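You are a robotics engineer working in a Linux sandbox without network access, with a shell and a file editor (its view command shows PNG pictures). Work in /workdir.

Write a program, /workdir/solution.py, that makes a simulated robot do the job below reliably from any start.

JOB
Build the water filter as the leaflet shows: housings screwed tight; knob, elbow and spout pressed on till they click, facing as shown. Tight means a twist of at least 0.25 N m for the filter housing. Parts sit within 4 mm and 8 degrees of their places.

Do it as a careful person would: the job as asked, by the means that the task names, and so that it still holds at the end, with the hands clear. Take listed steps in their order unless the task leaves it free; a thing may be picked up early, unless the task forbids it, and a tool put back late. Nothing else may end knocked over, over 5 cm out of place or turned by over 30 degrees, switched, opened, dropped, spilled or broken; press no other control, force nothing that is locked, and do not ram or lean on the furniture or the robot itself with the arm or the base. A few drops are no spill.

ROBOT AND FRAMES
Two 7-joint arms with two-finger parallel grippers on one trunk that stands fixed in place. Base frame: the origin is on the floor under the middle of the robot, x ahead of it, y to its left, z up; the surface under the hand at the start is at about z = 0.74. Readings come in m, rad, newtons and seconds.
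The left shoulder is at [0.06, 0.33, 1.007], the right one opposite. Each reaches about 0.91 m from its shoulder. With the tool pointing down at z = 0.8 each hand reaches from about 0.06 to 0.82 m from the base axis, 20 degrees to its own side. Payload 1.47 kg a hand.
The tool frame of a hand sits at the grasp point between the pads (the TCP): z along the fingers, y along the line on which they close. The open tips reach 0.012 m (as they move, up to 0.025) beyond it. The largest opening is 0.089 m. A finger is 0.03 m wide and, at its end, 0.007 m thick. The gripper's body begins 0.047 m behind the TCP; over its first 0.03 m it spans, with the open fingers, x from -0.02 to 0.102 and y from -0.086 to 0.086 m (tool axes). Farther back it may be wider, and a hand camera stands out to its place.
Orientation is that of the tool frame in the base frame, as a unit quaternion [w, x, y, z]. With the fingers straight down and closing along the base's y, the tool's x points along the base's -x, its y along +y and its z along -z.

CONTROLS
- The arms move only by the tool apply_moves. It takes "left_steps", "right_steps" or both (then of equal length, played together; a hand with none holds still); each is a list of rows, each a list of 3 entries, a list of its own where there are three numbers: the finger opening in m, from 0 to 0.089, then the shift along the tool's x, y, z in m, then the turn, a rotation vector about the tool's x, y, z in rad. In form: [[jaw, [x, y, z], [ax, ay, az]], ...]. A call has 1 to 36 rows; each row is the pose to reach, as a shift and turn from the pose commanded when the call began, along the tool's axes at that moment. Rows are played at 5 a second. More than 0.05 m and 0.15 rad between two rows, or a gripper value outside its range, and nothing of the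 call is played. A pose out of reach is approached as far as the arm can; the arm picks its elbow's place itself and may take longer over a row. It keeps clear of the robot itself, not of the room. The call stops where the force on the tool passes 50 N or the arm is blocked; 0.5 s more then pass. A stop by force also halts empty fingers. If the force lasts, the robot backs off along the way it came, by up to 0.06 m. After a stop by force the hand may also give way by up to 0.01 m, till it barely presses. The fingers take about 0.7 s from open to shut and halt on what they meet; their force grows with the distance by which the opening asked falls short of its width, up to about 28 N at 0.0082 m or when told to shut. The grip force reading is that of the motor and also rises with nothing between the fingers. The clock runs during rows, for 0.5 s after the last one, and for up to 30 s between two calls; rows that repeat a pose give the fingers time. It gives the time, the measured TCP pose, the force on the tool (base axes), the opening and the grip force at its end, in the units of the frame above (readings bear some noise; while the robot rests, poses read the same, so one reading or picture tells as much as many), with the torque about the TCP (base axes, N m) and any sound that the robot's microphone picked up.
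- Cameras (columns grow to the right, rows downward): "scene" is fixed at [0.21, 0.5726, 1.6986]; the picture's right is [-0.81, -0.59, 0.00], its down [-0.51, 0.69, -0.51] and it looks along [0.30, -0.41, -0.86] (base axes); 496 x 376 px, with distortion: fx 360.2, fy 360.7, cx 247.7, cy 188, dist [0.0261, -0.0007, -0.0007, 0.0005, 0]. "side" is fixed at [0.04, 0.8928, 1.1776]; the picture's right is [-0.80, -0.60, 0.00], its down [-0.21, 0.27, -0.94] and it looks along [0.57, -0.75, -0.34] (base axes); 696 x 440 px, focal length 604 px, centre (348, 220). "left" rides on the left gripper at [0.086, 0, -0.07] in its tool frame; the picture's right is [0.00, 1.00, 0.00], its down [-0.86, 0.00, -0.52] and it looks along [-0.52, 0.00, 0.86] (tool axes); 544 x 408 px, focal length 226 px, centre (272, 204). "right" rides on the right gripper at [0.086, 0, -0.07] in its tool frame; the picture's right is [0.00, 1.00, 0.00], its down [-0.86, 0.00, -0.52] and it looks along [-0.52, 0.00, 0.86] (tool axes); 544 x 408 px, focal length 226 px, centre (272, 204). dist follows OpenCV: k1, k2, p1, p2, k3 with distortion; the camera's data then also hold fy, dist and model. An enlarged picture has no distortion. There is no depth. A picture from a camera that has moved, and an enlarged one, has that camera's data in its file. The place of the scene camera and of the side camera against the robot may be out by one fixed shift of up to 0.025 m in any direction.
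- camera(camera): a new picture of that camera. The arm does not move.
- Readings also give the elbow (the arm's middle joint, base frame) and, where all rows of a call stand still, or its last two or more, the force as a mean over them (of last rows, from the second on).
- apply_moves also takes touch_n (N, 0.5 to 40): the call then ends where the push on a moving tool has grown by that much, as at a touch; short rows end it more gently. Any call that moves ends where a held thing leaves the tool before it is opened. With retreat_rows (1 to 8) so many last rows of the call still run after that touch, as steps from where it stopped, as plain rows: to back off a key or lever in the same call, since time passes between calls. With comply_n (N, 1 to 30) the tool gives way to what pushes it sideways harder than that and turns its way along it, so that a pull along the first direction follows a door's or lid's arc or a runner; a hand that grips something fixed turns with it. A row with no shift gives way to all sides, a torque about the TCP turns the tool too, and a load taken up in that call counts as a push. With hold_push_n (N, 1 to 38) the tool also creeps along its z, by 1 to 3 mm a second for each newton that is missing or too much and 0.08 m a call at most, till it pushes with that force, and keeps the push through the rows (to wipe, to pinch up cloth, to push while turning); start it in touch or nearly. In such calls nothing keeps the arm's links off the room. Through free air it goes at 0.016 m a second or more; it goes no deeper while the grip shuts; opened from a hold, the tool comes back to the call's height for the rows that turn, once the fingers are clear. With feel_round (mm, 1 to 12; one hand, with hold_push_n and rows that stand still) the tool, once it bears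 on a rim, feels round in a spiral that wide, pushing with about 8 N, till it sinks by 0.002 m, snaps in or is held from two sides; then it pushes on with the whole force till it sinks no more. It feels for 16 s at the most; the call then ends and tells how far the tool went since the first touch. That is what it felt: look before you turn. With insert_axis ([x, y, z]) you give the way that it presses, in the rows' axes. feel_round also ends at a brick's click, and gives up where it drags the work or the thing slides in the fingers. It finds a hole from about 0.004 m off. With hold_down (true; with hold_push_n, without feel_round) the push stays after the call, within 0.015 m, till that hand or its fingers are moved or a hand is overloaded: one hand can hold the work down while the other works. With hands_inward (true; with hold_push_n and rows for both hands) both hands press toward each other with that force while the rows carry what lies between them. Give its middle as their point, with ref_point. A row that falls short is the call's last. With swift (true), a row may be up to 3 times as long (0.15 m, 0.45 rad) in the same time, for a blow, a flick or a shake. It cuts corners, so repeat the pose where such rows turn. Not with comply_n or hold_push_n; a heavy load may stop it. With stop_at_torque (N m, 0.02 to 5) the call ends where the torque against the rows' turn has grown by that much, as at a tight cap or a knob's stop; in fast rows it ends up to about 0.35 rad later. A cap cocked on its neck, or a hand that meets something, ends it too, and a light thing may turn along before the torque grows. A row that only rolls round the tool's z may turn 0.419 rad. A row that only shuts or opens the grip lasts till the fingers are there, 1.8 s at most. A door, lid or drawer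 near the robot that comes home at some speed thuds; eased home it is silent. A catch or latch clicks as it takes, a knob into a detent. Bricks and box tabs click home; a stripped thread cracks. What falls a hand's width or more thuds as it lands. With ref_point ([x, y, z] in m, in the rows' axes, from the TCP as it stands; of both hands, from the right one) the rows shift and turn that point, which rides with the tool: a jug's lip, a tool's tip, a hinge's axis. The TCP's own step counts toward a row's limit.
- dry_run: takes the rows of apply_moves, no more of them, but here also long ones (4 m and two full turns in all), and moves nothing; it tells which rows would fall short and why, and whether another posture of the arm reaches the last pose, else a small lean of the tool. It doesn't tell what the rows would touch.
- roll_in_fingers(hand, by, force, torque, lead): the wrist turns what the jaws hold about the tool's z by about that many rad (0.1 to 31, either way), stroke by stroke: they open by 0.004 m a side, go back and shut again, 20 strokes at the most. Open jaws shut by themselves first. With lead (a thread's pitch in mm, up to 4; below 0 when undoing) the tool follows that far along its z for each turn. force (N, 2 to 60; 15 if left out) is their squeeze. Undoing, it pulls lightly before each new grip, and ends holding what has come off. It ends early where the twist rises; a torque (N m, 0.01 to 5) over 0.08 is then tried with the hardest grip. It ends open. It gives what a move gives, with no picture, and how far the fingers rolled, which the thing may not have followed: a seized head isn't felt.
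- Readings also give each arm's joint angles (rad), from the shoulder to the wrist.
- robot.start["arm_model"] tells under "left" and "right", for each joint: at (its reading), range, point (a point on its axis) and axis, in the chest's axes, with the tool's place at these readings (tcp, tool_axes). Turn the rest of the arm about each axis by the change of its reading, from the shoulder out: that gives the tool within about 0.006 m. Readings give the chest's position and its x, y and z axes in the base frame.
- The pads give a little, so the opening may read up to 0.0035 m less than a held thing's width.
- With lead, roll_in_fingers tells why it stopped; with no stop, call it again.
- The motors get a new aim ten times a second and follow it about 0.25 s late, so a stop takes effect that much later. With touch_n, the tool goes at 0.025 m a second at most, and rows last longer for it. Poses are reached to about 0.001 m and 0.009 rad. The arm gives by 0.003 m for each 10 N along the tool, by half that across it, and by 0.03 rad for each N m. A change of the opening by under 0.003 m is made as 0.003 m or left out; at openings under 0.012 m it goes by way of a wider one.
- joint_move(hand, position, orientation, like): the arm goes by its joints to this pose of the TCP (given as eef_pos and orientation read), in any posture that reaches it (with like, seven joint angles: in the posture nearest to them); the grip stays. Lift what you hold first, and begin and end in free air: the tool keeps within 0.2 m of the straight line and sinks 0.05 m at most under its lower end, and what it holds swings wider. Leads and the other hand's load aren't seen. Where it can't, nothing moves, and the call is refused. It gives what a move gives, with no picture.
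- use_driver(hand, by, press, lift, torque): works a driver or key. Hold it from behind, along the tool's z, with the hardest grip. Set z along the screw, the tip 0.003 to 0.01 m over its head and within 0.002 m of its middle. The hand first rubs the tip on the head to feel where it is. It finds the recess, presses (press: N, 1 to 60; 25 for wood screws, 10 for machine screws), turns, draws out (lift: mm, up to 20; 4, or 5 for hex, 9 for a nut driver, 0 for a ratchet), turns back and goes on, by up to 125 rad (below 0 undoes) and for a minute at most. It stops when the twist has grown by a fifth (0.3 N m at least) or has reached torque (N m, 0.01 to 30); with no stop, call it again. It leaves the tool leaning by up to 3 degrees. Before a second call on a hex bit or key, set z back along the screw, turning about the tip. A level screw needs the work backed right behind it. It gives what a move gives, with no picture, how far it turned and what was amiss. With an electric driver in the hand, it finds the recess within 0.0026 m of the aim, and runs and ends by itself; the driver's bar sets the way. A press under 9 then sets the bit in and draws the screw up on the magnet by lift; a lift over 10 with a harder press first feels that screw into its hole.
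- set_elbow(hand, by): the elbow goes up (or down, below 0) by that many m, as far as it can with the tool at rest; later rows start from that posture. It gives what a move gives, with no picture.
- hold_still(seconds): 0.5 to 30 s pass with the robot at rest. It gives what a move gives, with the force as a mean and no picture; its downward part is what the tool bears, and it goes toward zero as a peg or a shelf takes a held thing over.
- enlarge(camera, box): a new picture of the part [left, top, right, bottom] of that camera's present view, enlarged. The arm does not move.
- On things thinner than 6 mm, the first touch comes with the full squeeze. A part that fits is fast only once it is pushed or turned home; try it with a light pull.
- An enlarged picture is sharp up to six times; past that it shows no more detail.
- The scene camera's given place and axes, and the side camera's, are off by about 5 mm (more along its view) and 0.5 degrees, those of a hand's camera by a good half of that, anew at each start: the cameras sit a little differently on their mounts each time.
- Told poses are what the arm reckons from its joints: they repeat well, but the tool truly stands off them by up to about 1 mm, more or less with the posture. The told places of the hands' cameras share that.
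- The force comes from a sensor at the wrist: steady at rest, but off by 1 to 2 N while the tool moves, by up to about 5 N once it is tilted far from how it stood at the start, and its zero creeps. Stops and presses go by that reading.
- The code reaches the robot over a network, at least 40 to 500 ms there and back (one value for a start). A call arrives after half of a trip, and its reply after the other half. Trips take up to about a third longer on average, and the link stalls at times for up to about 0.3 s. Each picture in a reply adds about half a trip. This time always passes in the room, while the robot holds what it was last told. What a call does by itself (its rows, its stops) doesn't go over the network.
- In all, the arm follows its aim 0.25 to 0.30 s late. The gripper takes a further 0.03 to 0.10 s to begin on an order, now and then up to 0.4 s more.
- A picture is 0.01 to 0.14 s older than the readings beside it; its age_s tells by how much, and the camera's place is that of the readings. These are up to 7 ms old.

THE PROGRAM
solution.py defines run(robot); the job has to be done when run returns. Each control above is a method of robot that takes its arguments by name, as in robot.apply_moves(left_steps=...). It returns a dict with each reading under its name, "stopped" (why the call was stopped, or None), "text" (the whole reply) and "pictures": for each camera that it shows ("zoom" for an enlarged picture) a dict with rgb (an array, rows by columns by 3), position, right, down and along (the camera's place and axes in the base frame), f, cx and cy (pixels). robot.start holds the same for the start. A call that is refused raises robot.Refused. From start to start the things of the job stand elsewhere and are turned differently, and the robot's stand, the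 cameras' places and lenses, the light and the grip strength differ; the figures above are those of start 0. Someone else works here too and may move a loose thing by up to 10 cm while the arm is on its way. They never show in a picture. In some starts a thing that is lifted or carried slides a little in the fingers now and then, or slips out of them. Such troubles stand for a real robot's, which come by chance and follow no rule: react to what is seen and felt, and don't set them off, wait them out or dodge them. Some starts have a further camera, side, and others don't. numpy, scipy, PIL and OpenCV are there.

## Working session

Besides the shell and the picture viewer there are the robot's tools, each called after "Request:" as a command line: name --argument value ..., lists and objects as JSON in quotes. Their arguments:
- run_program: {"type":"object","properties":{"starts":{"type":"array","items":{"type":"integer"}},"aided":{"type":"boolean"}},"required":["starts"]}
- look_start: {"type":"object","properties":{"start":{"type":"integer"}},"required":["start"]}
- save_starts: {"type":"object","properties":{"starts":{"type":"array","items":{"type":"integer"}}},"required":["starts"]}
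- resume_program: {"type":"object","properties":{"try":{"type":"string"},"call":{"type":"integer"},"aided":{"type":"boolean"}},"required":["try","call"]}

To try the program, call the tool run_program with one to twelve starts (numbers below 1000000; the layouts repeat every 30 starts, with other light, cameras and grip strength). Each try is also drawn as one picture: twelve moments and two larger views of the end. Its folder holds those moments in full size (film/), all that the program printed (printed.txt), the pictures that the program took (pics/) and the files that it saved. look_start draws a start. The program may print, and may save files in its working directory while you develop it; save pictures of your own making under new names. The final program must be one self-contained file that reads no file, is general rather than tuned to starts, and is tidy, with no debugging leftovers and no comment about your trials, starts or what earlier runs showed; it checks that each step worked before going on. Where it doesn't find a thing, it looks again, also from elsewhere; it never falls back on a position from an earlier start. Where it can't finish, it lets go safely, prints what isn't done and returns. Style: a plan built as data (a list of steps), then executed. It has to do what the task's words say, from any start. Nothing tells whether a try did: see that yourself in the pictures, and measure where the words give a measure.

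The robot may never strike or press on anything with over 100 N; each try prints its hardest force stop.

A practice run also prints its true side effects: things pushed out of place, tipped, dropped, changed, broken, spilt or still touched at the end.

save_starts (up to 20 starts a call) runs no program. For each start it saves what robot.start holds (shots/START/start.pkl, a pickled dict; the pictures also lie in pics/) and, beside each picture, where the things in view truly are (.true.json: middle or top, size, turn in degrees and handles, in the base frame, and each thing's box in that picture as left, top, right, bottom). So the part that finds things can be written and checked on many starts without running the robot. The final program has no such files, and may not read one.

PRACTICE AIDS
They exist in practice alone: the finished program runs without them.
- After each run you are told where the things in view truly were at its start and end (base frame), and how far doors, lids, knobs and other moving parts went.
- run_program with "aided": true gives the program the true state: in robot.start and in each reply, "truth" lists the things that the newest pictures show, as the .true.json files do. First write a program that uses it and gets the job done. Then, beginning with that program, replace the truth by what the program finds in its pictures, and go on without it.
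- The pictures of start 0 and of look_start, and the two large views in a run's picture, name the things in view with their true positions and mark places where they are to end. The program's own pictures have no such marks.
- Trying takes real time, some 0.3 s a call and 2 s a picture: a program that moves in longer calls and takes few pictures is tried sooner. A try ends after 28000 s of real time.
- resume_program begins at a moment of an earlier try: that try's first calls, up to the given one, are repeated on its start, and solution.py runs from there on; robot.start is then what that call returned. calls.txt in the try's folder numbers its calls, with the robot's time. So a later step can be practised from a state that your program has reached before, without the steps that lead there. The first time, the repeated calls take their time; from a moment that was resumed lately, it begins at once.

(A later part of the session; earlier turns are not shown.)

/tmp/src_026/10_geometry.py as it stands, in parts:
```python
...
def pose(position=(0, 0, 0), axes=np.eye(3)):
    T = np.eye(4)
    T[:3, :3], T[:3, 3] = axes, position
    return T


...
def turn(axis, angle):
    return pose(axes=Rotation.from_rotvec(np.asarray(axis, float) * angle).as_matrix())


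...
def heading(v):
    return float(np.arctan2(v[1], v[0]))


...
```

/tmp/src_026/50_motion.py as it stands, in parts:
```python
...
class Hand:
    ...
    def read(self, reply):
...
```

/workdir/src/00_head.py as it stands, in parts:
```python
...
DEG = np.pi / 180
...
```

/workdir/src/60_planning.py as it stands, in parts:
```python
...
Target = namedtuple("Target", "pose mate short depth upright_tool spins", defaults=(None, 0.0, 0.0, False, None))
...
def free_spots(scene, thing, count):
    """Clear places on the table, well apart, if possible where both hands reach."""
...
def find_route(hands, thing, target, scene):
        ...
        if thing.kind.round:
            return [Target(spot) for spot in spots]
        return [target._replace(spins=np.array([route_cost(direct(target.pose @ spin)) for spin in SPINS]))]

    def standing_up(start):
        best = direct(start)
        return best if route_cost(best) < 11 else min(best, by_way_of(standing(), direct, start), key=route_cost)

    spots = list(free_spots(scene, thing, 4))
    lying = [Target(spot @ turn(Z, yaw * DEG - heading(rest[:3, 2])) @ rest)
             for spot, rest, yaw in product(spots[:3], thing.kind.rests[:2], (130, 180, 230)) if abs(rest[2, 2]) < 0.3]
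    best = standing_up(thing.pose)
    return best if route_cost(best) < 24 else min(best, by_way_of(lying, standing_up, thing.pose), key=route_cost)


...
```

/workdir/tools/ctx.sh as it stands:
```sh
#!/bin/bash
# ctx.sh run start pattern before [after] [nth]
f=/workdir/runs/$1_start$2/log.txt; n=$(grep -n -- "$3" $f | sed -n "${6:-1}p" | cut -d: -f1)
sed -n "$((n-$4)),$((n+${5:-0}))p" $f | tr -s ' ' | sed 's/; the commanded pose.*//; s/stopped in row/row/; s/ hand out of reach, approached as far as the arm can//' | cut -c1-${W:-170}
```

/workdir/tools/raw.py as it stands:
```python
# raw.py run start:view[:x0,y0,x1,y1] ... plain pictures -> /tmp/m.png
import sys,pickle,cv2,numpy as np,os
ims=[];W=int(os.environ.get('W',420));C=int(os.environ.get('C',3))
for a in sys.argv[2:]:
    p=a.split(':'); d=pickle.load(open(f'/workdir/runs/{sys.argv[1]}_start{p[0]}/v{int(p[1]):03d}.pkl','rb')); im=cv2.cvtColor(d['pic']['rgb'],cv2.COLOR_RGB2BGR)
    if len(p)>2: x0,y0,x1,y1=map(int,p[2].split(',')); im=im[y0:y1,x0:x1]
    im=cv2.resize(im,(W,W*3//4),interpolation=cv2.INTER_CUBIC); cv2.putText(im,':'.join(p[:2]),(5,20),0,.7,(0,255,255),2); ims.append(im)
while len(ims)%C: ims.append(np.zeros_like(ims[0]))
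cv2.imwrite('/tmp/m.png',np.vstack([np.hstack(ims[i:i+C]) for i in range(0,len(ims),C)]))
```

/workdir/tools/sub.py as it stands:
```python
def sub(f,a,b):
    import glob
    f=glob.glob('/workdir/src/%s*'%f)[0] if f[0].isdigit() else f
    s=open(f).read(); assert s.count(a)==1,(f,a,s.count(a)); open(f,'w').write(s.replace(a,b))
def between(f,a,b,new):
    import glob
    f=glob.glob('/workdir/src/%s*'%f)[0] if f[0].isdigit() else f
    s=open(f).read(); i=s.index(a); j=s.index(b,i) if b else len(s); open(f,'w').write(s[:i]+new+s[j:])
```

```bash
cd /workdir; tools/ctx.sh 028 202 "faces the wrong" 45 3 | cut -c1-175; echo; tools/ctx.sh 028 203 "no hand can take" 12 30 | cut -c1-200
```

```text
[608 1683s] . r [ 0.5785 -0.4695 0.929 ] w25.2 F [0.5 0.2 0.9] J3 0.0 J7 -2.1 E1.27 
[609 1684s] . r [ 0.5785 -0.4694 0.929 ] w25.2 F [0.5 0.1 0.9] J3 0.0 J7 -2.1 E1.27 
[610 1684s] locate v91 spout sup 0.37 col 0.12 moved [-3.4 -2.1 0. ] [0. 0. 5.6] 
[610 1684s] locate v91 spout sup 0.41 col 0.22 moved [-2.5 -2.4 0. ] [0. 0. 4.4] 
[610 1684s] locate v91 spout sup 0.58 col 0.49 moved [-3. -4.1 0. ] [ 0. -0. 8.] 
[610 1684s] locate v91 spout sup 0.67 col 0.50 moved [0.1 0.3 0. ] [ 0. -0. -0.5] 
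[610 1684s] locate v91 spout sup 0.52 col 0.37 moved [2. 5. 0.] [ 0. -0. -8.2] 
[610 1684s] locate v91 spout sup 0.42 col 0.19 moved [1.4 6. 0. ] [ 0. 0. -8.6] 
[610 1684s] locate v91 spout sup 0.39 col 0.14 moved [ 1.2 -3.4 0. ] [-0. 0. 7.4] 
[610 1684s] SIGHT spout 0.5070133730144301 [ 0.613 -0.4136 0.768 ] yaw -30.5
[611 1691s] . r [ 0.5792 -0.47 0.9284] w25.2 F [0.4 0.2 0.6] J3 0.0 J7 -2.1 E1.27 
[612 1696s] . r [ 0.6026 -0.4312 0.8326] w25.2 F [0.5 0.1 0.7] J3 0.1 J7 -2.3 E1.24 
[613 1698s] . r [ 0.603 -0.4294 0.8293] w25.2 F [0.5 0. 1.1] J3 0.1 J7 -2.3 E1.24 
[614 1700s] . r [ 0.6041 -0.4296 0.8281] w25.2 F [0.4 0.1 0.9] J3 0.1 J7 -2.3 E1.24 
[615 1702s] . r [ 0.6029 -0.4294 0.8283] w25.2 F [0.5 0.1 0.8] J3 0.1 J7 -2.3 E1.24 
[616 1703s] . r [ 0.6029 -0.4296 0.8279] w9.6 F [ 0.8 -0.3 0.8] J3 0.1 J7 -2.3 E1.24 
[617 1706s] . r [ 0.6026 -0.4296 0.8631] w9.6 F [0.5 0. 0.1] J3 0.1 J7 -2.2 E1.25 
[618 1709s] . r [ 0.5997 -0.1971 0.8922] w9.6 F [0.5 0.1 0.2] J3 0.3 J7 -2.2 E1.25 
[619 1710s] . r [ 0.5997 -0.1971 0.892 ] w9.6 F [0.5 0.2 0.2] J3 0.3 J7 -2.2 E1.25 
[620 1710s] locate v93 spout HELD sup 0.50 col 0.35 moved [-0. 0.2 -4.8] [-5.6 -0. 0. ] 
[620 1710s] locate v93 spout HELD sup 0.58 col 0.40 moved [ 0. 0. 10.5] [-0. -0. -0.] 
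[620 1710s] held v93 spout True moved [ 0.5 -0.5 -1. ] [ 0.8 0. -0.3] 
[621 1713s] . r [ 0.5996 -0.1973 0.891 ] w9.6 F [0.5 0.2 0.2] J3 0.3 J7 -2.2 E1.25 
[622 1714s] . r [ 0.6008 -0.1973 0.8906] w9.6 F [0.4 0.1 0.4] J3 0.3 J7 -2.2 E1.25 
[623 1716s] . r [ 0.5993 -0.1969 0.8905] w9.6 F [0.6 0. 0.3] J3 0.3 J7 -2.1 E1.25 
[624 1719s] . r [ 0.5998 -0.1962 0.8702] w9.6 F [0.4 0.2 0.4] J3 0.3 J7 -2.2 E1.25 
[625 1721s] . r [ 0.6001 -0.1965 0.8625] w9.6 F [ 0.4 -0.1 0.4] J3 0.3 J7 -2.2 E1.24 row 8 (right hand): TOUCH
[626 1723s] . r [ 0.6 -0.1967 0.862 ] w9.6 F [-0.2 -0.4 0. ] J3 0.3 J7 -2.2 E1.24 row 5 (right hand): TOUCH
[627 1742s] . r [ 0.5999 -0.1936 0.8484] w9.6 F [-4.1 -3.3 9.2] J3 0.3 J7 -2.2 E1.24 the right tool went since the first touch: [-0.0003, 0.0038, -0.0013]
[628 1743s] . r [ 0.5999 -0.1938 0.8484] w9.6 F [-2.5 -2.7 8.5] J3 0.3 J7 -2.2 E1.24 
[629 1744s] . r [ 0.5997 -0.1938 0.8484] w9.6 F [-0.9 -2.4 8.1] J3 0.3 J7 -2.2 E1.24 
[629 1744s] LOWERED spout True [-0.2 3.1 -1. ]
[630 1745s] . r [ 0.5995 -0.194 0.8483] w9.6 F [-0.8 -1.5 9.5] J3 0.3 J7 -2.2 E1.24 
[631 1746s] . r [ 0.5994 -0.194 0.8483] w9.6 F [-1. -1.6 11.1] J3 0.3 J7 -2.2 E1.24 
[632 1747s] . r [ 0.5994 -0.1941 0.8481] w9.6 F [-2.1 -1.8 14.3] J3 0.3 J7 -2.2 E1.24 
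[633 1748s] . r [ 0.5991 -0.1972 0.8471] w9.6 F [-4.4 -5.5 15.7] J3 0.3 J7 -2.2 E1.24 heard: snap
[634 1750s] . r [ 0.5991 -0.1973 0.8471] w9.6 F [-3.4 -3.9 9.1] J3 0.3 J7 -2.2 E1.24 
[635 1752s] . r [ 0.5991 -0.1973 0.8471] w18.5 F [0.2 0. 1.1] J3 0.3 J7 -2.2 E1.24 
[636 1755s] . r [ 0.5973 -0.2433 0.9426] w18.5 F [ 0.2 -0.2 0.8] J3 0.3 J7 -2.1 E1.26 
[636 1755s] SHORT [ 0.3 -1.1 4.5] [-0.39 0.36 0.26 1.84 0.85 1.23 -2.12]
[638 1758s] . r [ 0.5636 -0.2296 1.0213] w18.5 F [-0.2 0. 1.1] J3 0.3 J7 -1.6 E1.29 
[638 1758s] SHORT [-0.1 -2. 3.6] [-0.22 0.08 0.27 1.85 0.39 1.2 -1.61]
[639 1759s] . r [ 0.5634 -0.2298 1.0201] w18.5 F [-0.2 0.3 0.9] J3 0.3 J7 -1.6 E1.29 
[639 1759s] SHORT [ 0.1 -1.8 4.8] [-0.22 0.08 0.27 1.85 0.39 1.2 -1.61]
[640 1759s] SIGHT spout 0.5416498148507691 [ 0.5997 -0.178 0.7894] yaw 17.5
[640 1759s] PRINT spout pressed into the o: the spout faces the wrong way
[641 1766s] . r [ 0.5115 -0.0543 0.963 ] w88.8 F [-0.5 -0.1 0.6] J3 0.6 J7 0.6 E1.30 
[641 1766s] SHORT [-0.2 -2.4 4.4] [-0.01 -0.02 0.6 2.2 -0.25 0.62 0.61]
[642 1767s] . r [ 0.5112 -0.0544 0.9632] w88.8 F [-0.6 -0.2 0.8] J3 0.6 J7 0.6 E1.30 

[137 299s] held v35 sealing ring True moved [ 1.3 0.2 -1.4] [ 3. -0.3 -0. ] 
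[138 301s] . r [0.5767 0.0287 0.8399] w6.4 F [-0.3 -0.4 -0.2] J3 0.3 J7 1.6 E1.21 
[139 303s] . r [0.5769 0.0295 0.8205] w6.4 F [0.2 0.3 0. ] J3 0.3 J7 1.7 E1.20 
[140 305s] . r [0.5768 0.0297 0.8166] w6.4 F [-0.3 0.1 0.3] J3 0.3 J7 1.7 E1.20 row 5 (right hand): TOUCH
[140 305s] LOWERED sealing ring True [0.1 1.1 2. ]
[141 306s] . r [0.5767 0.0293 0.8167] w14.7 F [-0.2 0.3 -0.2] J3 0.3 J7 1.7 E1.20 
[142 309s] . r [0.5663 0.037 0.8862] w14.7 F [-0.2 -0.1 -0.2] J3 0.3 J7 1.6 E1.22 
[143 309s] RING v36 tilt 0 [0.7 0.3 2. ] 
[143 309s] DONE ring round the right neck
[144 314s] . r [0.5133 0.0793 0.9675] w88.8 F [ 0.3 -0.1 -0.7] J3 0.6 J7 0.7 E1.28 
[145 315s] . r [0.5134 0.0794 0.9674] w88.8 F [ 0.2 -0.1 -0.5] J3 0.6 J7 0.7 E1.28 
[146 315s] locate v37 outline of the base sup 0.89 col 0.00 moved [-0. 0.7 0. ] [0. 0. 0.3] 
[146 315s] PRINT white cartridge into the: the white cartridge lies where no hand can take it
[147 330s] . r [ 0.3335 -0.5186 1.0375] w88.8 F [-0.1 0.5 -0.3] J3 -0.4 J7 -1.7 E1.28 
[148 331s] . r [ 0.3326 -0.5167 1.0391] w88.8 F [-0.3 0.1 -0.2] J3 -0.0 J7 -1.8 E1.29 
[149 336s] . l [0.7113 0.3676 0.9764] w88.8 F [ 0. 0.4 -0.2] J3 0.2 J7 -2.0 E1.23 
[151 337s] . l [0.7694 0.3354 0.976 ] w88.8 F [-0.4 0.8 -0.7] J3 0.2 J7 -2.0 E1.19 
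[153 339s] . l [0.7433 0.285 0.978 ] w88.8 F [-0.2 0.3 -0.5] J3 0.2 J7 -2.0 E1.21 
[154 339s] doubtful v40 []
[154 339s] claim white car 0.41 [0.644 0.411 0.777] z1.0 | white car 0.39 [0.645 0.41 0.785] z1.0 | white car 0.37 [0.807 0.273 0.757] z0.0 | white car 0.29 [0.634 0.169 
[155 356s] . l [0.51 0.1039 0.9671] w88.8 F [ 0.3 0.7 -0.1] J3 0.2 J7 0.6 E1.30 
[156 357s] . l [0.5102 0.1041 0.9671] w88.8 F [ 0. 0.7 -0.4] J3 0.2 J7 0.6 E1.30 
[157 357s] locate v41 outline of the base sup 0.52 col 0.00 moved [-0.1 2.1 0. ] [0. 0. 0.] 
[157 357s] BASE moved [-0.1 2.1 0. ] [0. 0. 0.01]
[157 357s] TAKE [0.644 0.411 0.777] white cartridge l c0.4 g0.0 w35 p0 [yaw75 lean0>yaw-150 lean0] to [0.59 0.221 0.772]
[158 363s] . l [0.6427 0.4109 0.8779] w48.8 F [ 0.2 0.3 -0.4] J3 0.0 J7 -2.0 E1.24 
[159 364s] . l [0.6427 0.411 0.8778] w48.8 F [ 0.3 0.2 -0.4] J3 0.0 J7 -2.0 E1.24 
[160 364s] locate v42 white cartridge sup 0.20 col 0.42 moved [-2.2 -1.2 0. ] [0. 0. 0.] 
[160 364s] PRINT white cartridge into the: the white cartridge is not where it was
[161 367s] . l [0.5374 0.5038 0.9735] w88.8 F [ 0.1 0.1 -0.2] J3 -0.0 J7 -2.2 E1.29 
[163 370s] . l [0.6664 0.4592 0.9742] w88.8 F [ 0.4 0. -0.5] J3 0.0 J7 -1.8 E1.22 
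[165 372s] . l [0.6266 0.4151 0.9723] w88.8 F [ 0.5 0.1 -0.4] J3 0.1 J7 -2.0 E1.26 
[166 372s] doubtful v45 [('white cartridge', [0.644, 0.411, 0.777])]
[166 372s] claim white car 0.69 [0.459 0.473 0.777] z1.0 | white car 0.58 [0.46 0.473 0.778] z1.0 | white car 0.34 [0.634 0.419 0.777] z1.0 | white car 0.33 [0.636 0.419 
[167 382s] . l [0.5105 0.1055 0.9669] w88.8 F [ 0.2 0.4 -0.1] J3 0.5 J7 0.6 E1.30 
[168 383s] . l [0.5104 0.1058 0.9671] w88.8 F [ 0.3 0.3 -0.2] J3 0.5 J7 0.6 E1.30 
[169 383s] locate v46 outline of the base sup 0.52 col 0.00 moved [1.3 0.1 0. ] [ 0. 0. -0.] 
[169 383s] TAKE [0.459 0.473 0.777] white cartridge l c0.6 g0.0 w35 p0 [yaw89 lean0>yaw-150 lean0] to [0.59 0.221 0.772]
[170 387s] . l [0.4578 0.4734 0.8779] w48.8 F [0.4 0.3 0. ] J3 -0.2 J7 -1.9 E1.30 
[171 388s] . l [0.4578 0.4733 0.8779] w48.8 F [0.5 0.4 0. ] J3 -0.2 J7 -1.9 E1.30 
[172 388s] locate v47 white cartridge sup 0.81 col 0.82 moved [ 0.7 -0.8 0. ] [0. 0. 0.] 
[173 391s] . l [0.459 0.4724 0.8779] w48.8 F [0.6 0.3 0. ] J3 -0.2 J7 -1.9 E1.30 
[174 394s] . l [0.4583 0.4721 0.812 ] w48.8 F [0.3 0.3 0.2] J3 -0.2 J7 -1.9 E1.29 
```

```bash
cd /workdir; python3 - <<'E'
exec(open('tools/sub.py').read())
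sub('60','''    spots = list(free_spots(scene, thing, 4))
    lying = [Target(spot @ turn(Z, yaw * DEG - heading(rest[:3, 2])) @ rest)
             for spot, rest, yaw in product(spots[:3], thing.kind.rests[:2], (130, 180, 230)) if abs(rest[2, 2]) < 0.3]''',
'''    spots = list(free_spots(scene, thing, 4))
    rests = [rest for k, rest in enumerate(thing.kind.rests) if k < 2 or rest[2, :3] @ thing.pose[2, :3] > 0.99]
    lying = [Target(spot @ turn(Z, yaw * DEG - heading(rest[:3, 2])) @ rest)
             for spot, rest, yaw in product(spots[:3], rests, (130, 180, 230)) if abs(rest[2, 2]) < 0.3]''')
E
(python3 /tmp/t1.py 028:208 > /tmp/o2 2>&1 &) ; grep -n "claim\|SCENE\|calibrated" runs/028_start203/log.txt | head -10 | cut -c1-900; tools/raw.py 028 203:3 203:4 203:5 203:40 2>/dev/null || python3 tools/raw.py 028 203:3 203:4 203:5 203:40
```

```text
16:[25 41s] claim base 0.48 [0.564 0.101 0.764] z1.0 LEFT []
24:[36 67s] calibrated right [0.5895 0.1347 0.74  ] [-1.1 -3.8  2.4] [-1.  -4.4  2.4]
36:[51 100s] calibrated left [0.5895 0.1339 0.74  ] [-2.  -0.9 -0.8] [-0.7  2.7 -1.6]
37:[51 100s] claim sealing r 0.91 [0.737 0.046 0.762] z1.0 | sealing r 0.89 [ 0.74  -0.039  0.762] z1.0 | sealing r 0.88 [0.734 0.131 0.762] z1.0 LEFT []
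38:[51 100s] claim leaflet 0.46 [0.873 0.101 0.87 ] z1.0 | leaflet 0.40 [0.873 0.096 0.87 ] z1.0 | leaflet 0.35 [ 0.886 -0.011  0.87 ] z1.0 | leaflet 0.33 [ 0.888 -0.026  0.87 ] z1.0 | leaflet 0.26 [ 0.889 -0.072  0.87 ] z1.0 LEFT ['leaflet']
39:[51 100s] claim spout 0.55 [ 0.625 -0.235  0.831] z1.0 | spout 0.30 [0.755 0.114 0.83 ] z1.0 | spout 0.28 [0.732 0.138 0.832] z1.0 LEFT []
40:[51 100s] claim inlet elb 0.79 [ 0.429 -0.259  0.748] z0.0 | tap knob 0.79 [ 0.765 -0.195  0.75 ] z1.0 | drip grat 0.76 [0.663 0.339 0.747] z1.0 | end plug 0.75 [0.392 0.16  0.749] z1.0 | black car 0.75 [0.375 0.512 0.777] z1.0 | end plug 0.74 [0.714 0.417 0.749] z1.0 | drip grat 0.72 [0.629 0.428 0.747] z1.0 | blue cart 0.72 [0.409 0.342 0.777] z1.0 | filter ho 0.70 [ 0.48  -0.323  0.767] z-0.0 | end plug 0.69 [0.748 0.36  0.749] z1.0 | drip cup 0.63 [0.662 0.339 0.75 ] z1.0 | filter ho 0.60 [ 0.431 -0.155  0.767] z-0.0 | filter ho 0.59 [ 0.651 -0.336  0.767] z-0.0 | white car 0.50 [0.805 0.273 0.757] z0.0 | white car 0.42 [0.817 0.237 0.757] z0.0 | drip grat 0.42 [0.814 0.242 0.747] z1.0 | tap knob 0.41 [0.58  0.218 0.782] z1.0 | tap knob 0.41 [0.377 0.509 0.75 ] z1.0 | tap knob 0.39 [0.585 0.055 0.782] z1.0 | end plug 0.39 [ 1.    -0.364  0.755] z0.0 | end plug 0.37 [ 0.957 -0.388 
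45:[59 140s] claim leaflet 0.69 [0.886 0.095 0.87 ] z1.0 | leaflet 0.39 [0.887 0.17  0.87 ] z1.0 | leaflet 0.27 [0.887 0.221 0.87 ] z1.0 | leaflet 0.27 [0.887 0.2   0.87 ] z1.0 LEFT []
46:[59 140s] SCENE [('base', [0.564, 0.1, 0.764]), ('sealing ', [0.737, 0.046, 0.762]), ('sealing ', [0.74, -0.039, 0.762]), ('sealing ', [0.734, 0.131, 0.762]), ('spout', [0.625, -0.235, 0.831]), ('ring rac', [0.737, 0.046, 0.75]), ('spout st', [0.658, -0.19, 0.754]), ('inlet el', [0.429, -0.259, 0.748]), ('tap knob', [0.765, -0.195, 0.75]), ('end plug', [0.392, 0.16, 0.749]), ('black ca', [0.375, 0.512, 0.777]), ('end plug', [0.714, 0.417, 0.749]), ('blue car', [0.409, 0.342, 0.777]), ('filter h', [0.48, -0.323, 0.767]), ('end plug', [0.748, 0.36, 0.749]), ('drip cup', [0.662, 0.339, 0.75]), ('filter h', [0.431, -0.155, 0.767]), ('filter h', [0.651, -0.336, 0.767]), ('white ca', [0.805, 0.273, 0.757]), ('drip gra', [0.629, 0.428, 0.747]), ('leaflet', [0.886, 0.095, 0.87]), ('other th', [0.693, -0.604, 0.806]), ('other th', [0.916, -0.384, 0.77]), ('other th', [0.958, -0.558, 0.77])]
155:[154 339s] claim white car 0.41 [0.644 0.411 0.777] z1.0 | white car 0.39 [0.645 0.41  0.785] z1.0 | white car 0.37 [0.807 0.273 0.757] z0.0 | white car 0.29 [0.634 0.169 0.789] z0.0 LEFT []
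```

View /tmp/m.png

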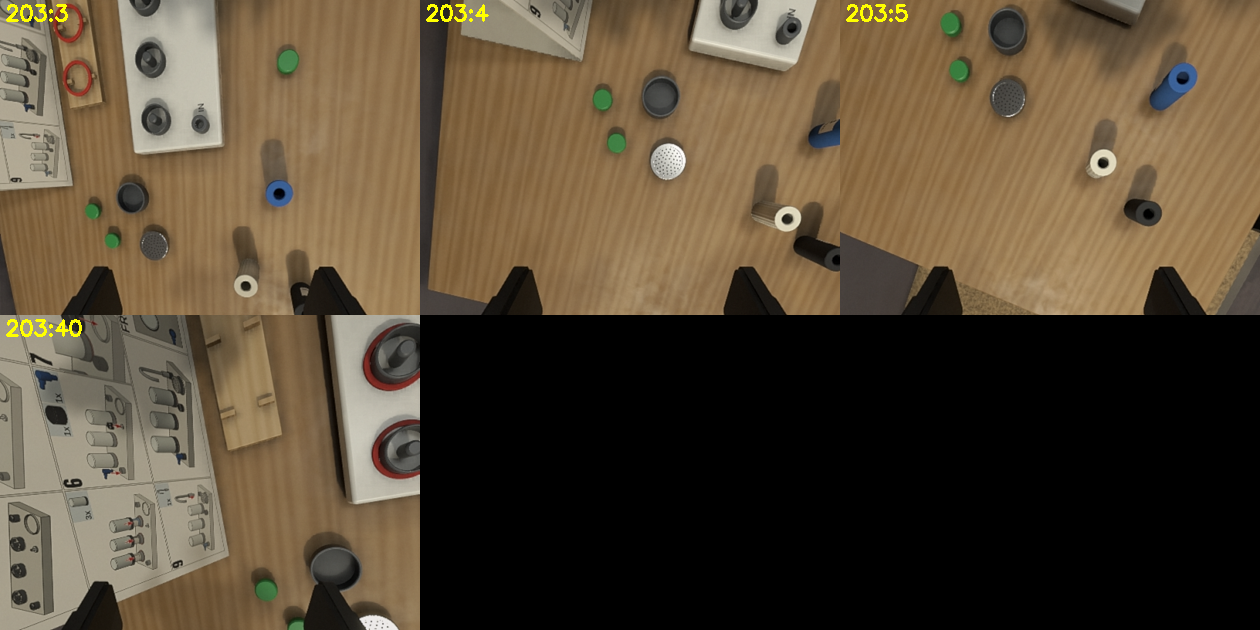

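```bash
cd /workdir; cat /tmp/o2; ls src; wc -l src/*.py; awk 'length>120 {print FILENAME": "FNR}' src/*.py
```

```text
00_head.py
10_geometry.py
20_hand_model.py
30_parts.py
40_vision.py
45_finding.py
47_scene.py
50_motion.py
60_planning.py
70_handling.py
80_steps.py
    31 src/00_head.py
   203 src/10_geometry.py
    30 src/20_hand_model.py
   137 src/30_parts.py
   252 src/40_vision.py
   219 src/45_finding.py
   218 src/47_scene.py
   224 src/50_motion.py
   311 src/60_planning.py
   412 src/70_handling.py
   267 src/80_steps.py
  2304 total
```

```bash
cd /workdir; cat src/47_scene.py
```

```text
# ---------------------------------------------------------------- what is where

EVERY_YAW = np.arange(0, 360, 15) * DEG
FACING = np.arange(-30, 31, 5) * DEG
PLAIN, GOOD, SURE, CLEAR, SEEN = 0.6, 0.5, 0.4, 0.4, 0.3
LOOSE_KINDS = [*CARTRIDGES.values(), *[PLUG] * 3, *[HOUSING] * 3, KNOB, ELBOW, CUP, GRATE]
HOLDERS = {RING: 20 * MM, SPOUT: 28 * MM}


def overlap(a, b):
    """How deep the surface of one thing lies inside the other; below zero, how far apart they are."""
    if np.linalg.norm(a.middle - b.middle) > a.kind.reach + b.kind.reach + 0.01:
        return -np.inf
    points = carry(a.pose, np.vstack([a.kind.cloud, a.kind.centre]))
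    return -min(s.depth(carry(inverse(b.pose @ s.pose), points)).min() for s in b.kind.solids)


def solids_of(things):
    return [pair for thing in things for pair in thing.placed_solids()]


class Scene:
    """The things on the table, as last seen."""

    def __init__(self):
        self.things = []

    def every(self, *kinds):
        return [thing for thing in self.things if thing.kind in kinds]

    def screens(self, but=()):
        """The solids that can hide things; the clear housings do not count."""
        return [pair for pair in solids_of(thing for thing in self.things if thing not in but)
                if pair[1].colour != "glass"]

    def floor(self, point):
        """The height of the top on which a thing would rest at this point."""
        for thing in self.every(BASE, RACK, STAND):
            plate = thing.kind.solids[0]
            if (np.abs(carry(inverse(thing.pose @ plate.pose), point)[:2]) < plate.half[:2]).all():
                return thing.pose[2, 3] + 2 * plate.half[2]
        return TABLE

    def laid_down(self, kind, T):
        """The pose near T in which a lying part bears on the tops under it, as low as it can."""
        points, middle = carry(T, kind.cloud), carry(T, kind.cloud.mean(0))
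        levers = np.column_stack([np.ones(len(points)), np.cross(points - middle, Z)[:, :2]])
        gaps = points[:, 2] - [self.floor(point) for point in points]
        move = linprog((1, 0, 0), -levers, gaps, bounds=[(None, None), (-0.15, 0.15), (-0.15, 0.15)]).x
        return moved(T, kind, np.array([0, 0, *move, 0]), pose(middle))

    def colours_in(self, views):
        return ColourMap(views, solids_of(self.every(LEAFLET)))

    def candidates(self, kind, colours, views, count, but=(), rests=None, yaws=EVERY_YAW, needed=0):
        """Examined poses for a kind at the places that its colours suggest; more, while too few are good."""
        finds, others = [], [thing for thing in self.things if thing not in but]
        left = {False: 3 * count, True: 3}
        for poses in colours.places(kind, rests or [shift(z=TABLE) @ T for T in kind.rests], yaws):
            rise = 0 if rests or not poses else self.floor(carry(poses[0], kind.centre)) - TABLE
            poses = [shift(z=rise) @ T for T in poses if left[rise > 0]]
            poses = [T for T in poses if all(overlap(Thing(kind, T), other) < 8 * MM for other in others)]
            if poses:
                finds.append(examine(kind, poses, views, self.screens(but)))
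                left[rise > 0] -= 1
            good = [carry(find.pose, kind.centre) for find in finds if find.score > GOOD]
            apart = sum(all(np.linalg.norm(a - b) > 0.02 for b in good[:i]) for i, a in enumerate(good))
            if left[False] <= (2 * count if apart >= needed else 0):
                break
        return finds

    def claim(self, wanted, finds, least=SURE):
        """Give the best finds that do not overlap to the things wanted; gives those left without.

        The grate comes last, as its plain outline fits the cup too.
        """
        wanted, taken = list(wanted), [cup for cup in self.every(CUP) if cup not in wanted and not cup.built_in]
        for find in sorted(finds, key=lambda find: (find.kind is GRATE, -find.score)):
            here = Thing(find.kind, find.pose)
            suitors = [thing for thing in wanted if thing.kind is find.kind]
            apart = all(max(overlap(here, t), overlap(t, here)) < 4 * MM and distance(t.pose, here.pose) > 0.012
                        for t in taken)
            if find.score > least and suitors and apart:
                thing = min(suitors, key=lambda thing: np.linalg.norm(thing.middle - here.middle))
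                thing.built_in &= here.sits_at(thing.pose)
                thing.pose = find.pose
                wanted.remove(thing)
                taken.append(thing)
        self.things += [thing for thing in taken if thing not in self.things]
        return wanted

    def search(self, wanted, views, least, **how):
        """Look for the things in the pictures; gives those that were not found."""
        if not wanted:
            return []
        colours = self.colours_in(views)
        finds = [find for kind, count in Counter(thing.kind for thing in wanted).items()
                 for find in self.candidates(kind, colours, views, count + 4, wanted, needed=count, **how)]
        return self.claim(wanted, finds, least)

    def leaning_candidates(self, thing, views, but):
        """Examined poses round a thing's last place, in which it leans on others or lies the wrong way up."""
        others, finds, tried = [other for other in self.things if other not in but], [], []
        colours = ColourMap(views, solids_of(self.every(LEAFLET)), solids_of(others),
                            thing.middle[:2] + [[-0.25], [0.25]])
        for T in colours.best_fits(thing.kind, thing.kind.tipped())[:600]:
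            here = Thing(thing.kind, T)
            novel = all(np.abs(here.cloud - cloud).max() > max(6 * MM, here.kind.reach / 7) for cloud in tried)
            if len(tried) < 30 and novel and all(overlap(here, other) < 8 * MM for other in others):
                tried.append(here.cloud)
                finds.append(examine_leaning(thing.kind, T, views, self.screens(but)))
        best = sorted(finds, key=lambda find: -find.score)[:6]
        return finds + [examine_leaning(thing.kind, find.pose, views, self.screens(but)) for find in best]

    def weigh(self, find, wanted, views):
        """Lower the score of a find that is mostly hidden, lies inside another thing, rests on nothing or is a mirage.

        The empty cup has the grate's outline, but not its holes.
        """
        here, screens = Thing(find.kind, find.pose), self.screens(wanted)
        depth = max(overlap(here, other) for other in self.things if other not in wanted)
        flat = here.cloud[:, 2].min() < TABLE + 5 * MM and (not here.leans or here.pose[2, 2] < -0.99)
        mirages = sum(np.linalg.norm(point - here.middle) < 0.01
                      for thing in wanted if thing.kind is find.kind for point in thing.mirages)
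        shown = np.mean(sorted(view.shows(here.cloud, screens).mean() for view in views)[-2:])
        trust = ramp(shown, 0.2, 0.65) * ramp(depth, 0.012, 0.005) * 0.85 ** mirages
        trust *= 1 if flat or depth > -6 * MM else 0.6
        if find.kind is GRATE and any(distance(cup.pose, here.pose) < 0.03 for cup in self.every(CUP)):
            trust *= ramp(max(holes_shown(find.pose, view) for view in views), 8, 22)
        return find._replace(score=find.score * trust)

    def search_closely(self, wanted, views, least):
        """Look for things that went astray: also on the deck, at their haunts, and leaning on others."""
        colours, screens, finds = self.colours_in(views), self.screens(wanted), []
        for thing in wanted:
            kind, thing.strayed = thing.kind, True
            some = self.candidates(kind, colours, views, 5, wanted, needed=1)
            deck_high = [raised(T, TABLE + DECK * MM) for T in kind.rests]
            some += [find for find in self.candidates(kind, colours, views, 5, wanted, deck_high)
                     if self.floor(carry(find.pose, kind.centre)) > TABLE + 2 * BOARD * MM]
            if kind in HOLDERS:
                some += self.candidates(kind, colours, views, 3, wanted, [shift(z=TABLE + HOLDERS[kind])])
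            some += [examine(kind, [T], views, screens) for T in (thing.pose, *thing.haunts)]
            some += [examine_leaning(kind, raised(find.pose, 0.005), views, screens)
                     for find in sorted(some, key=lambda find: -find.score)[:4]]
            some = [self.weigh(find, wanted, views) for find in some]
            if max(find.score for find in some) < PLAIN or thing.leans:
                some += [self.weigh(find, wanted, views) for find in self.leaning_candidates(thing, views, wanted)]
            finds += some
        return self.claim(wanted, finds, least)

    def reconsider(self, thing, views, score):
        """Try every way that a thing could lie in its place; gives whether one beats the score clearly."""
        place = shift(*thing.middle[:2], self.floor(thing.middle))
        poses = [place @ T for group in resting_poses(thing.kind, thing.kind.rests, EVERY_YAW) for T in group]
        find = examine(thing.kind, poses, views, self.screens([thing]))
        better = find.score > max(score + 0.15, SURE)
        if better:
            thing.pose = find.pose
        return better

    def move_base(self, T):
        """Note that the base stands at T, with all that is built in."""
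        base = self.every(BASE)[0]
        push = T @ inverse(base.pose)
        for thing in self.things:
            if thing is base or thing.built_in:
                thing.pose = push @ thing.pose

    def doubtful(self, views):
        """The loose things that the pictures should show in their places, and do not."""
        result = []
        for thing in self.every(RING, SPOUT, *LOOSE_KINDS):
            screens = self.screens([thing])
            shown = [v for v in views if v.shows(thing.cloud, screens).mean() > 0.6]
            if shown and not thing.fast:
                T, support = fit(thing.kind, thing.pose, shown, (2, 2, 0, 0, 0, 3), screens=screens)
                if support * np.sqrt(colour_fit(thing.kind, T, shown, screens)) < SEEN / (1 + thing.built_in):
                    result.append(thing)
        return result

    def take_stock(self, views, least):
        """Find whatever is still missing, the large things first; gives those that did not score the least."""
        def lacking(kinds):
            return [Thing(kind, np.eye(4)) for kind in dict.fromkeys(kinds)
                    for _ in range(kinds.count(kind) - len(self.every(kind)))]

        missing = []
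        for kinds, height in (([RING] * 3, HOLDERS[RING]), ([LEAFLET], 0), ([SPOUT], HOLDERS[SPOUT])):
            missing += self.search(lacking(kinds), views, least, rests=[shift(z=TABLE + height)], yaws=FACING)
        rings, spouts = sorted(self.every(RING), key=lambda ring: ring.middle[1]), self.every(SPOUT)
        if len(rings) == 3 and not self.every(RACK):
            across = np.cross(rings[2].middle - rings[0].middle, Z)
            self.things.append(Thing(RACK, frame((*rings[1].middle[:2], TABLE), Z, across)))
            for ring in rings:
                ring.pose = frame(ring.pose[:3, 3], Z, across)
        if spouts and not self.every(STAND):
            guess = frame((*spouts[0].pose[:2, 3], TABLE), Z, spouts[0].pose[:3, 0])
            self.things.append(Thing(STAND, locate(STAND, guess, views, (2, 2, 0, 0, 0, 6))[0]))
        return missing + self.search(lacking(LOOSE_KINDS), views, least)

    def note_clutter(self, views):
        """Box in whatever else stands on the table: places that no picture shows as wood or as a known thing."""
        colours = ColourMap(views, solids_of(self.things))
        heights = np.zeros(colours.shape)
        for z in np.arange(0.006, 0.25, 0.012):
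            solid = (colours.level("other", TABLE + z) > 0.8) & (heights > z - 0.02)
            heights[solid] = z + 0.006
        tall = cv2.morphologyEx((heights > 0.03).astype(np.uint8), cv2.MORPH_OPEN, np.ones((5, 5), np.uint8))
        count, labels = cv2.connectedComponents(tall)
        for label in range(1, count):
            cells = np.argwhere(labels == label)
            centre, size, angle = cv2.minAreaRect((colours.corner + CELL * cells).astype(np.float32) / MM)
            box = Block(*((-side / 2, side / 2) for side in size), (0, heights[labels == label].max() / MM))
            place = shift(*np.array(centre) * MM, TABLE) @ turn(Z, angle * DEG)
            self.things.append(Thing(Kind("other thing", [box], sure=False), place))
```

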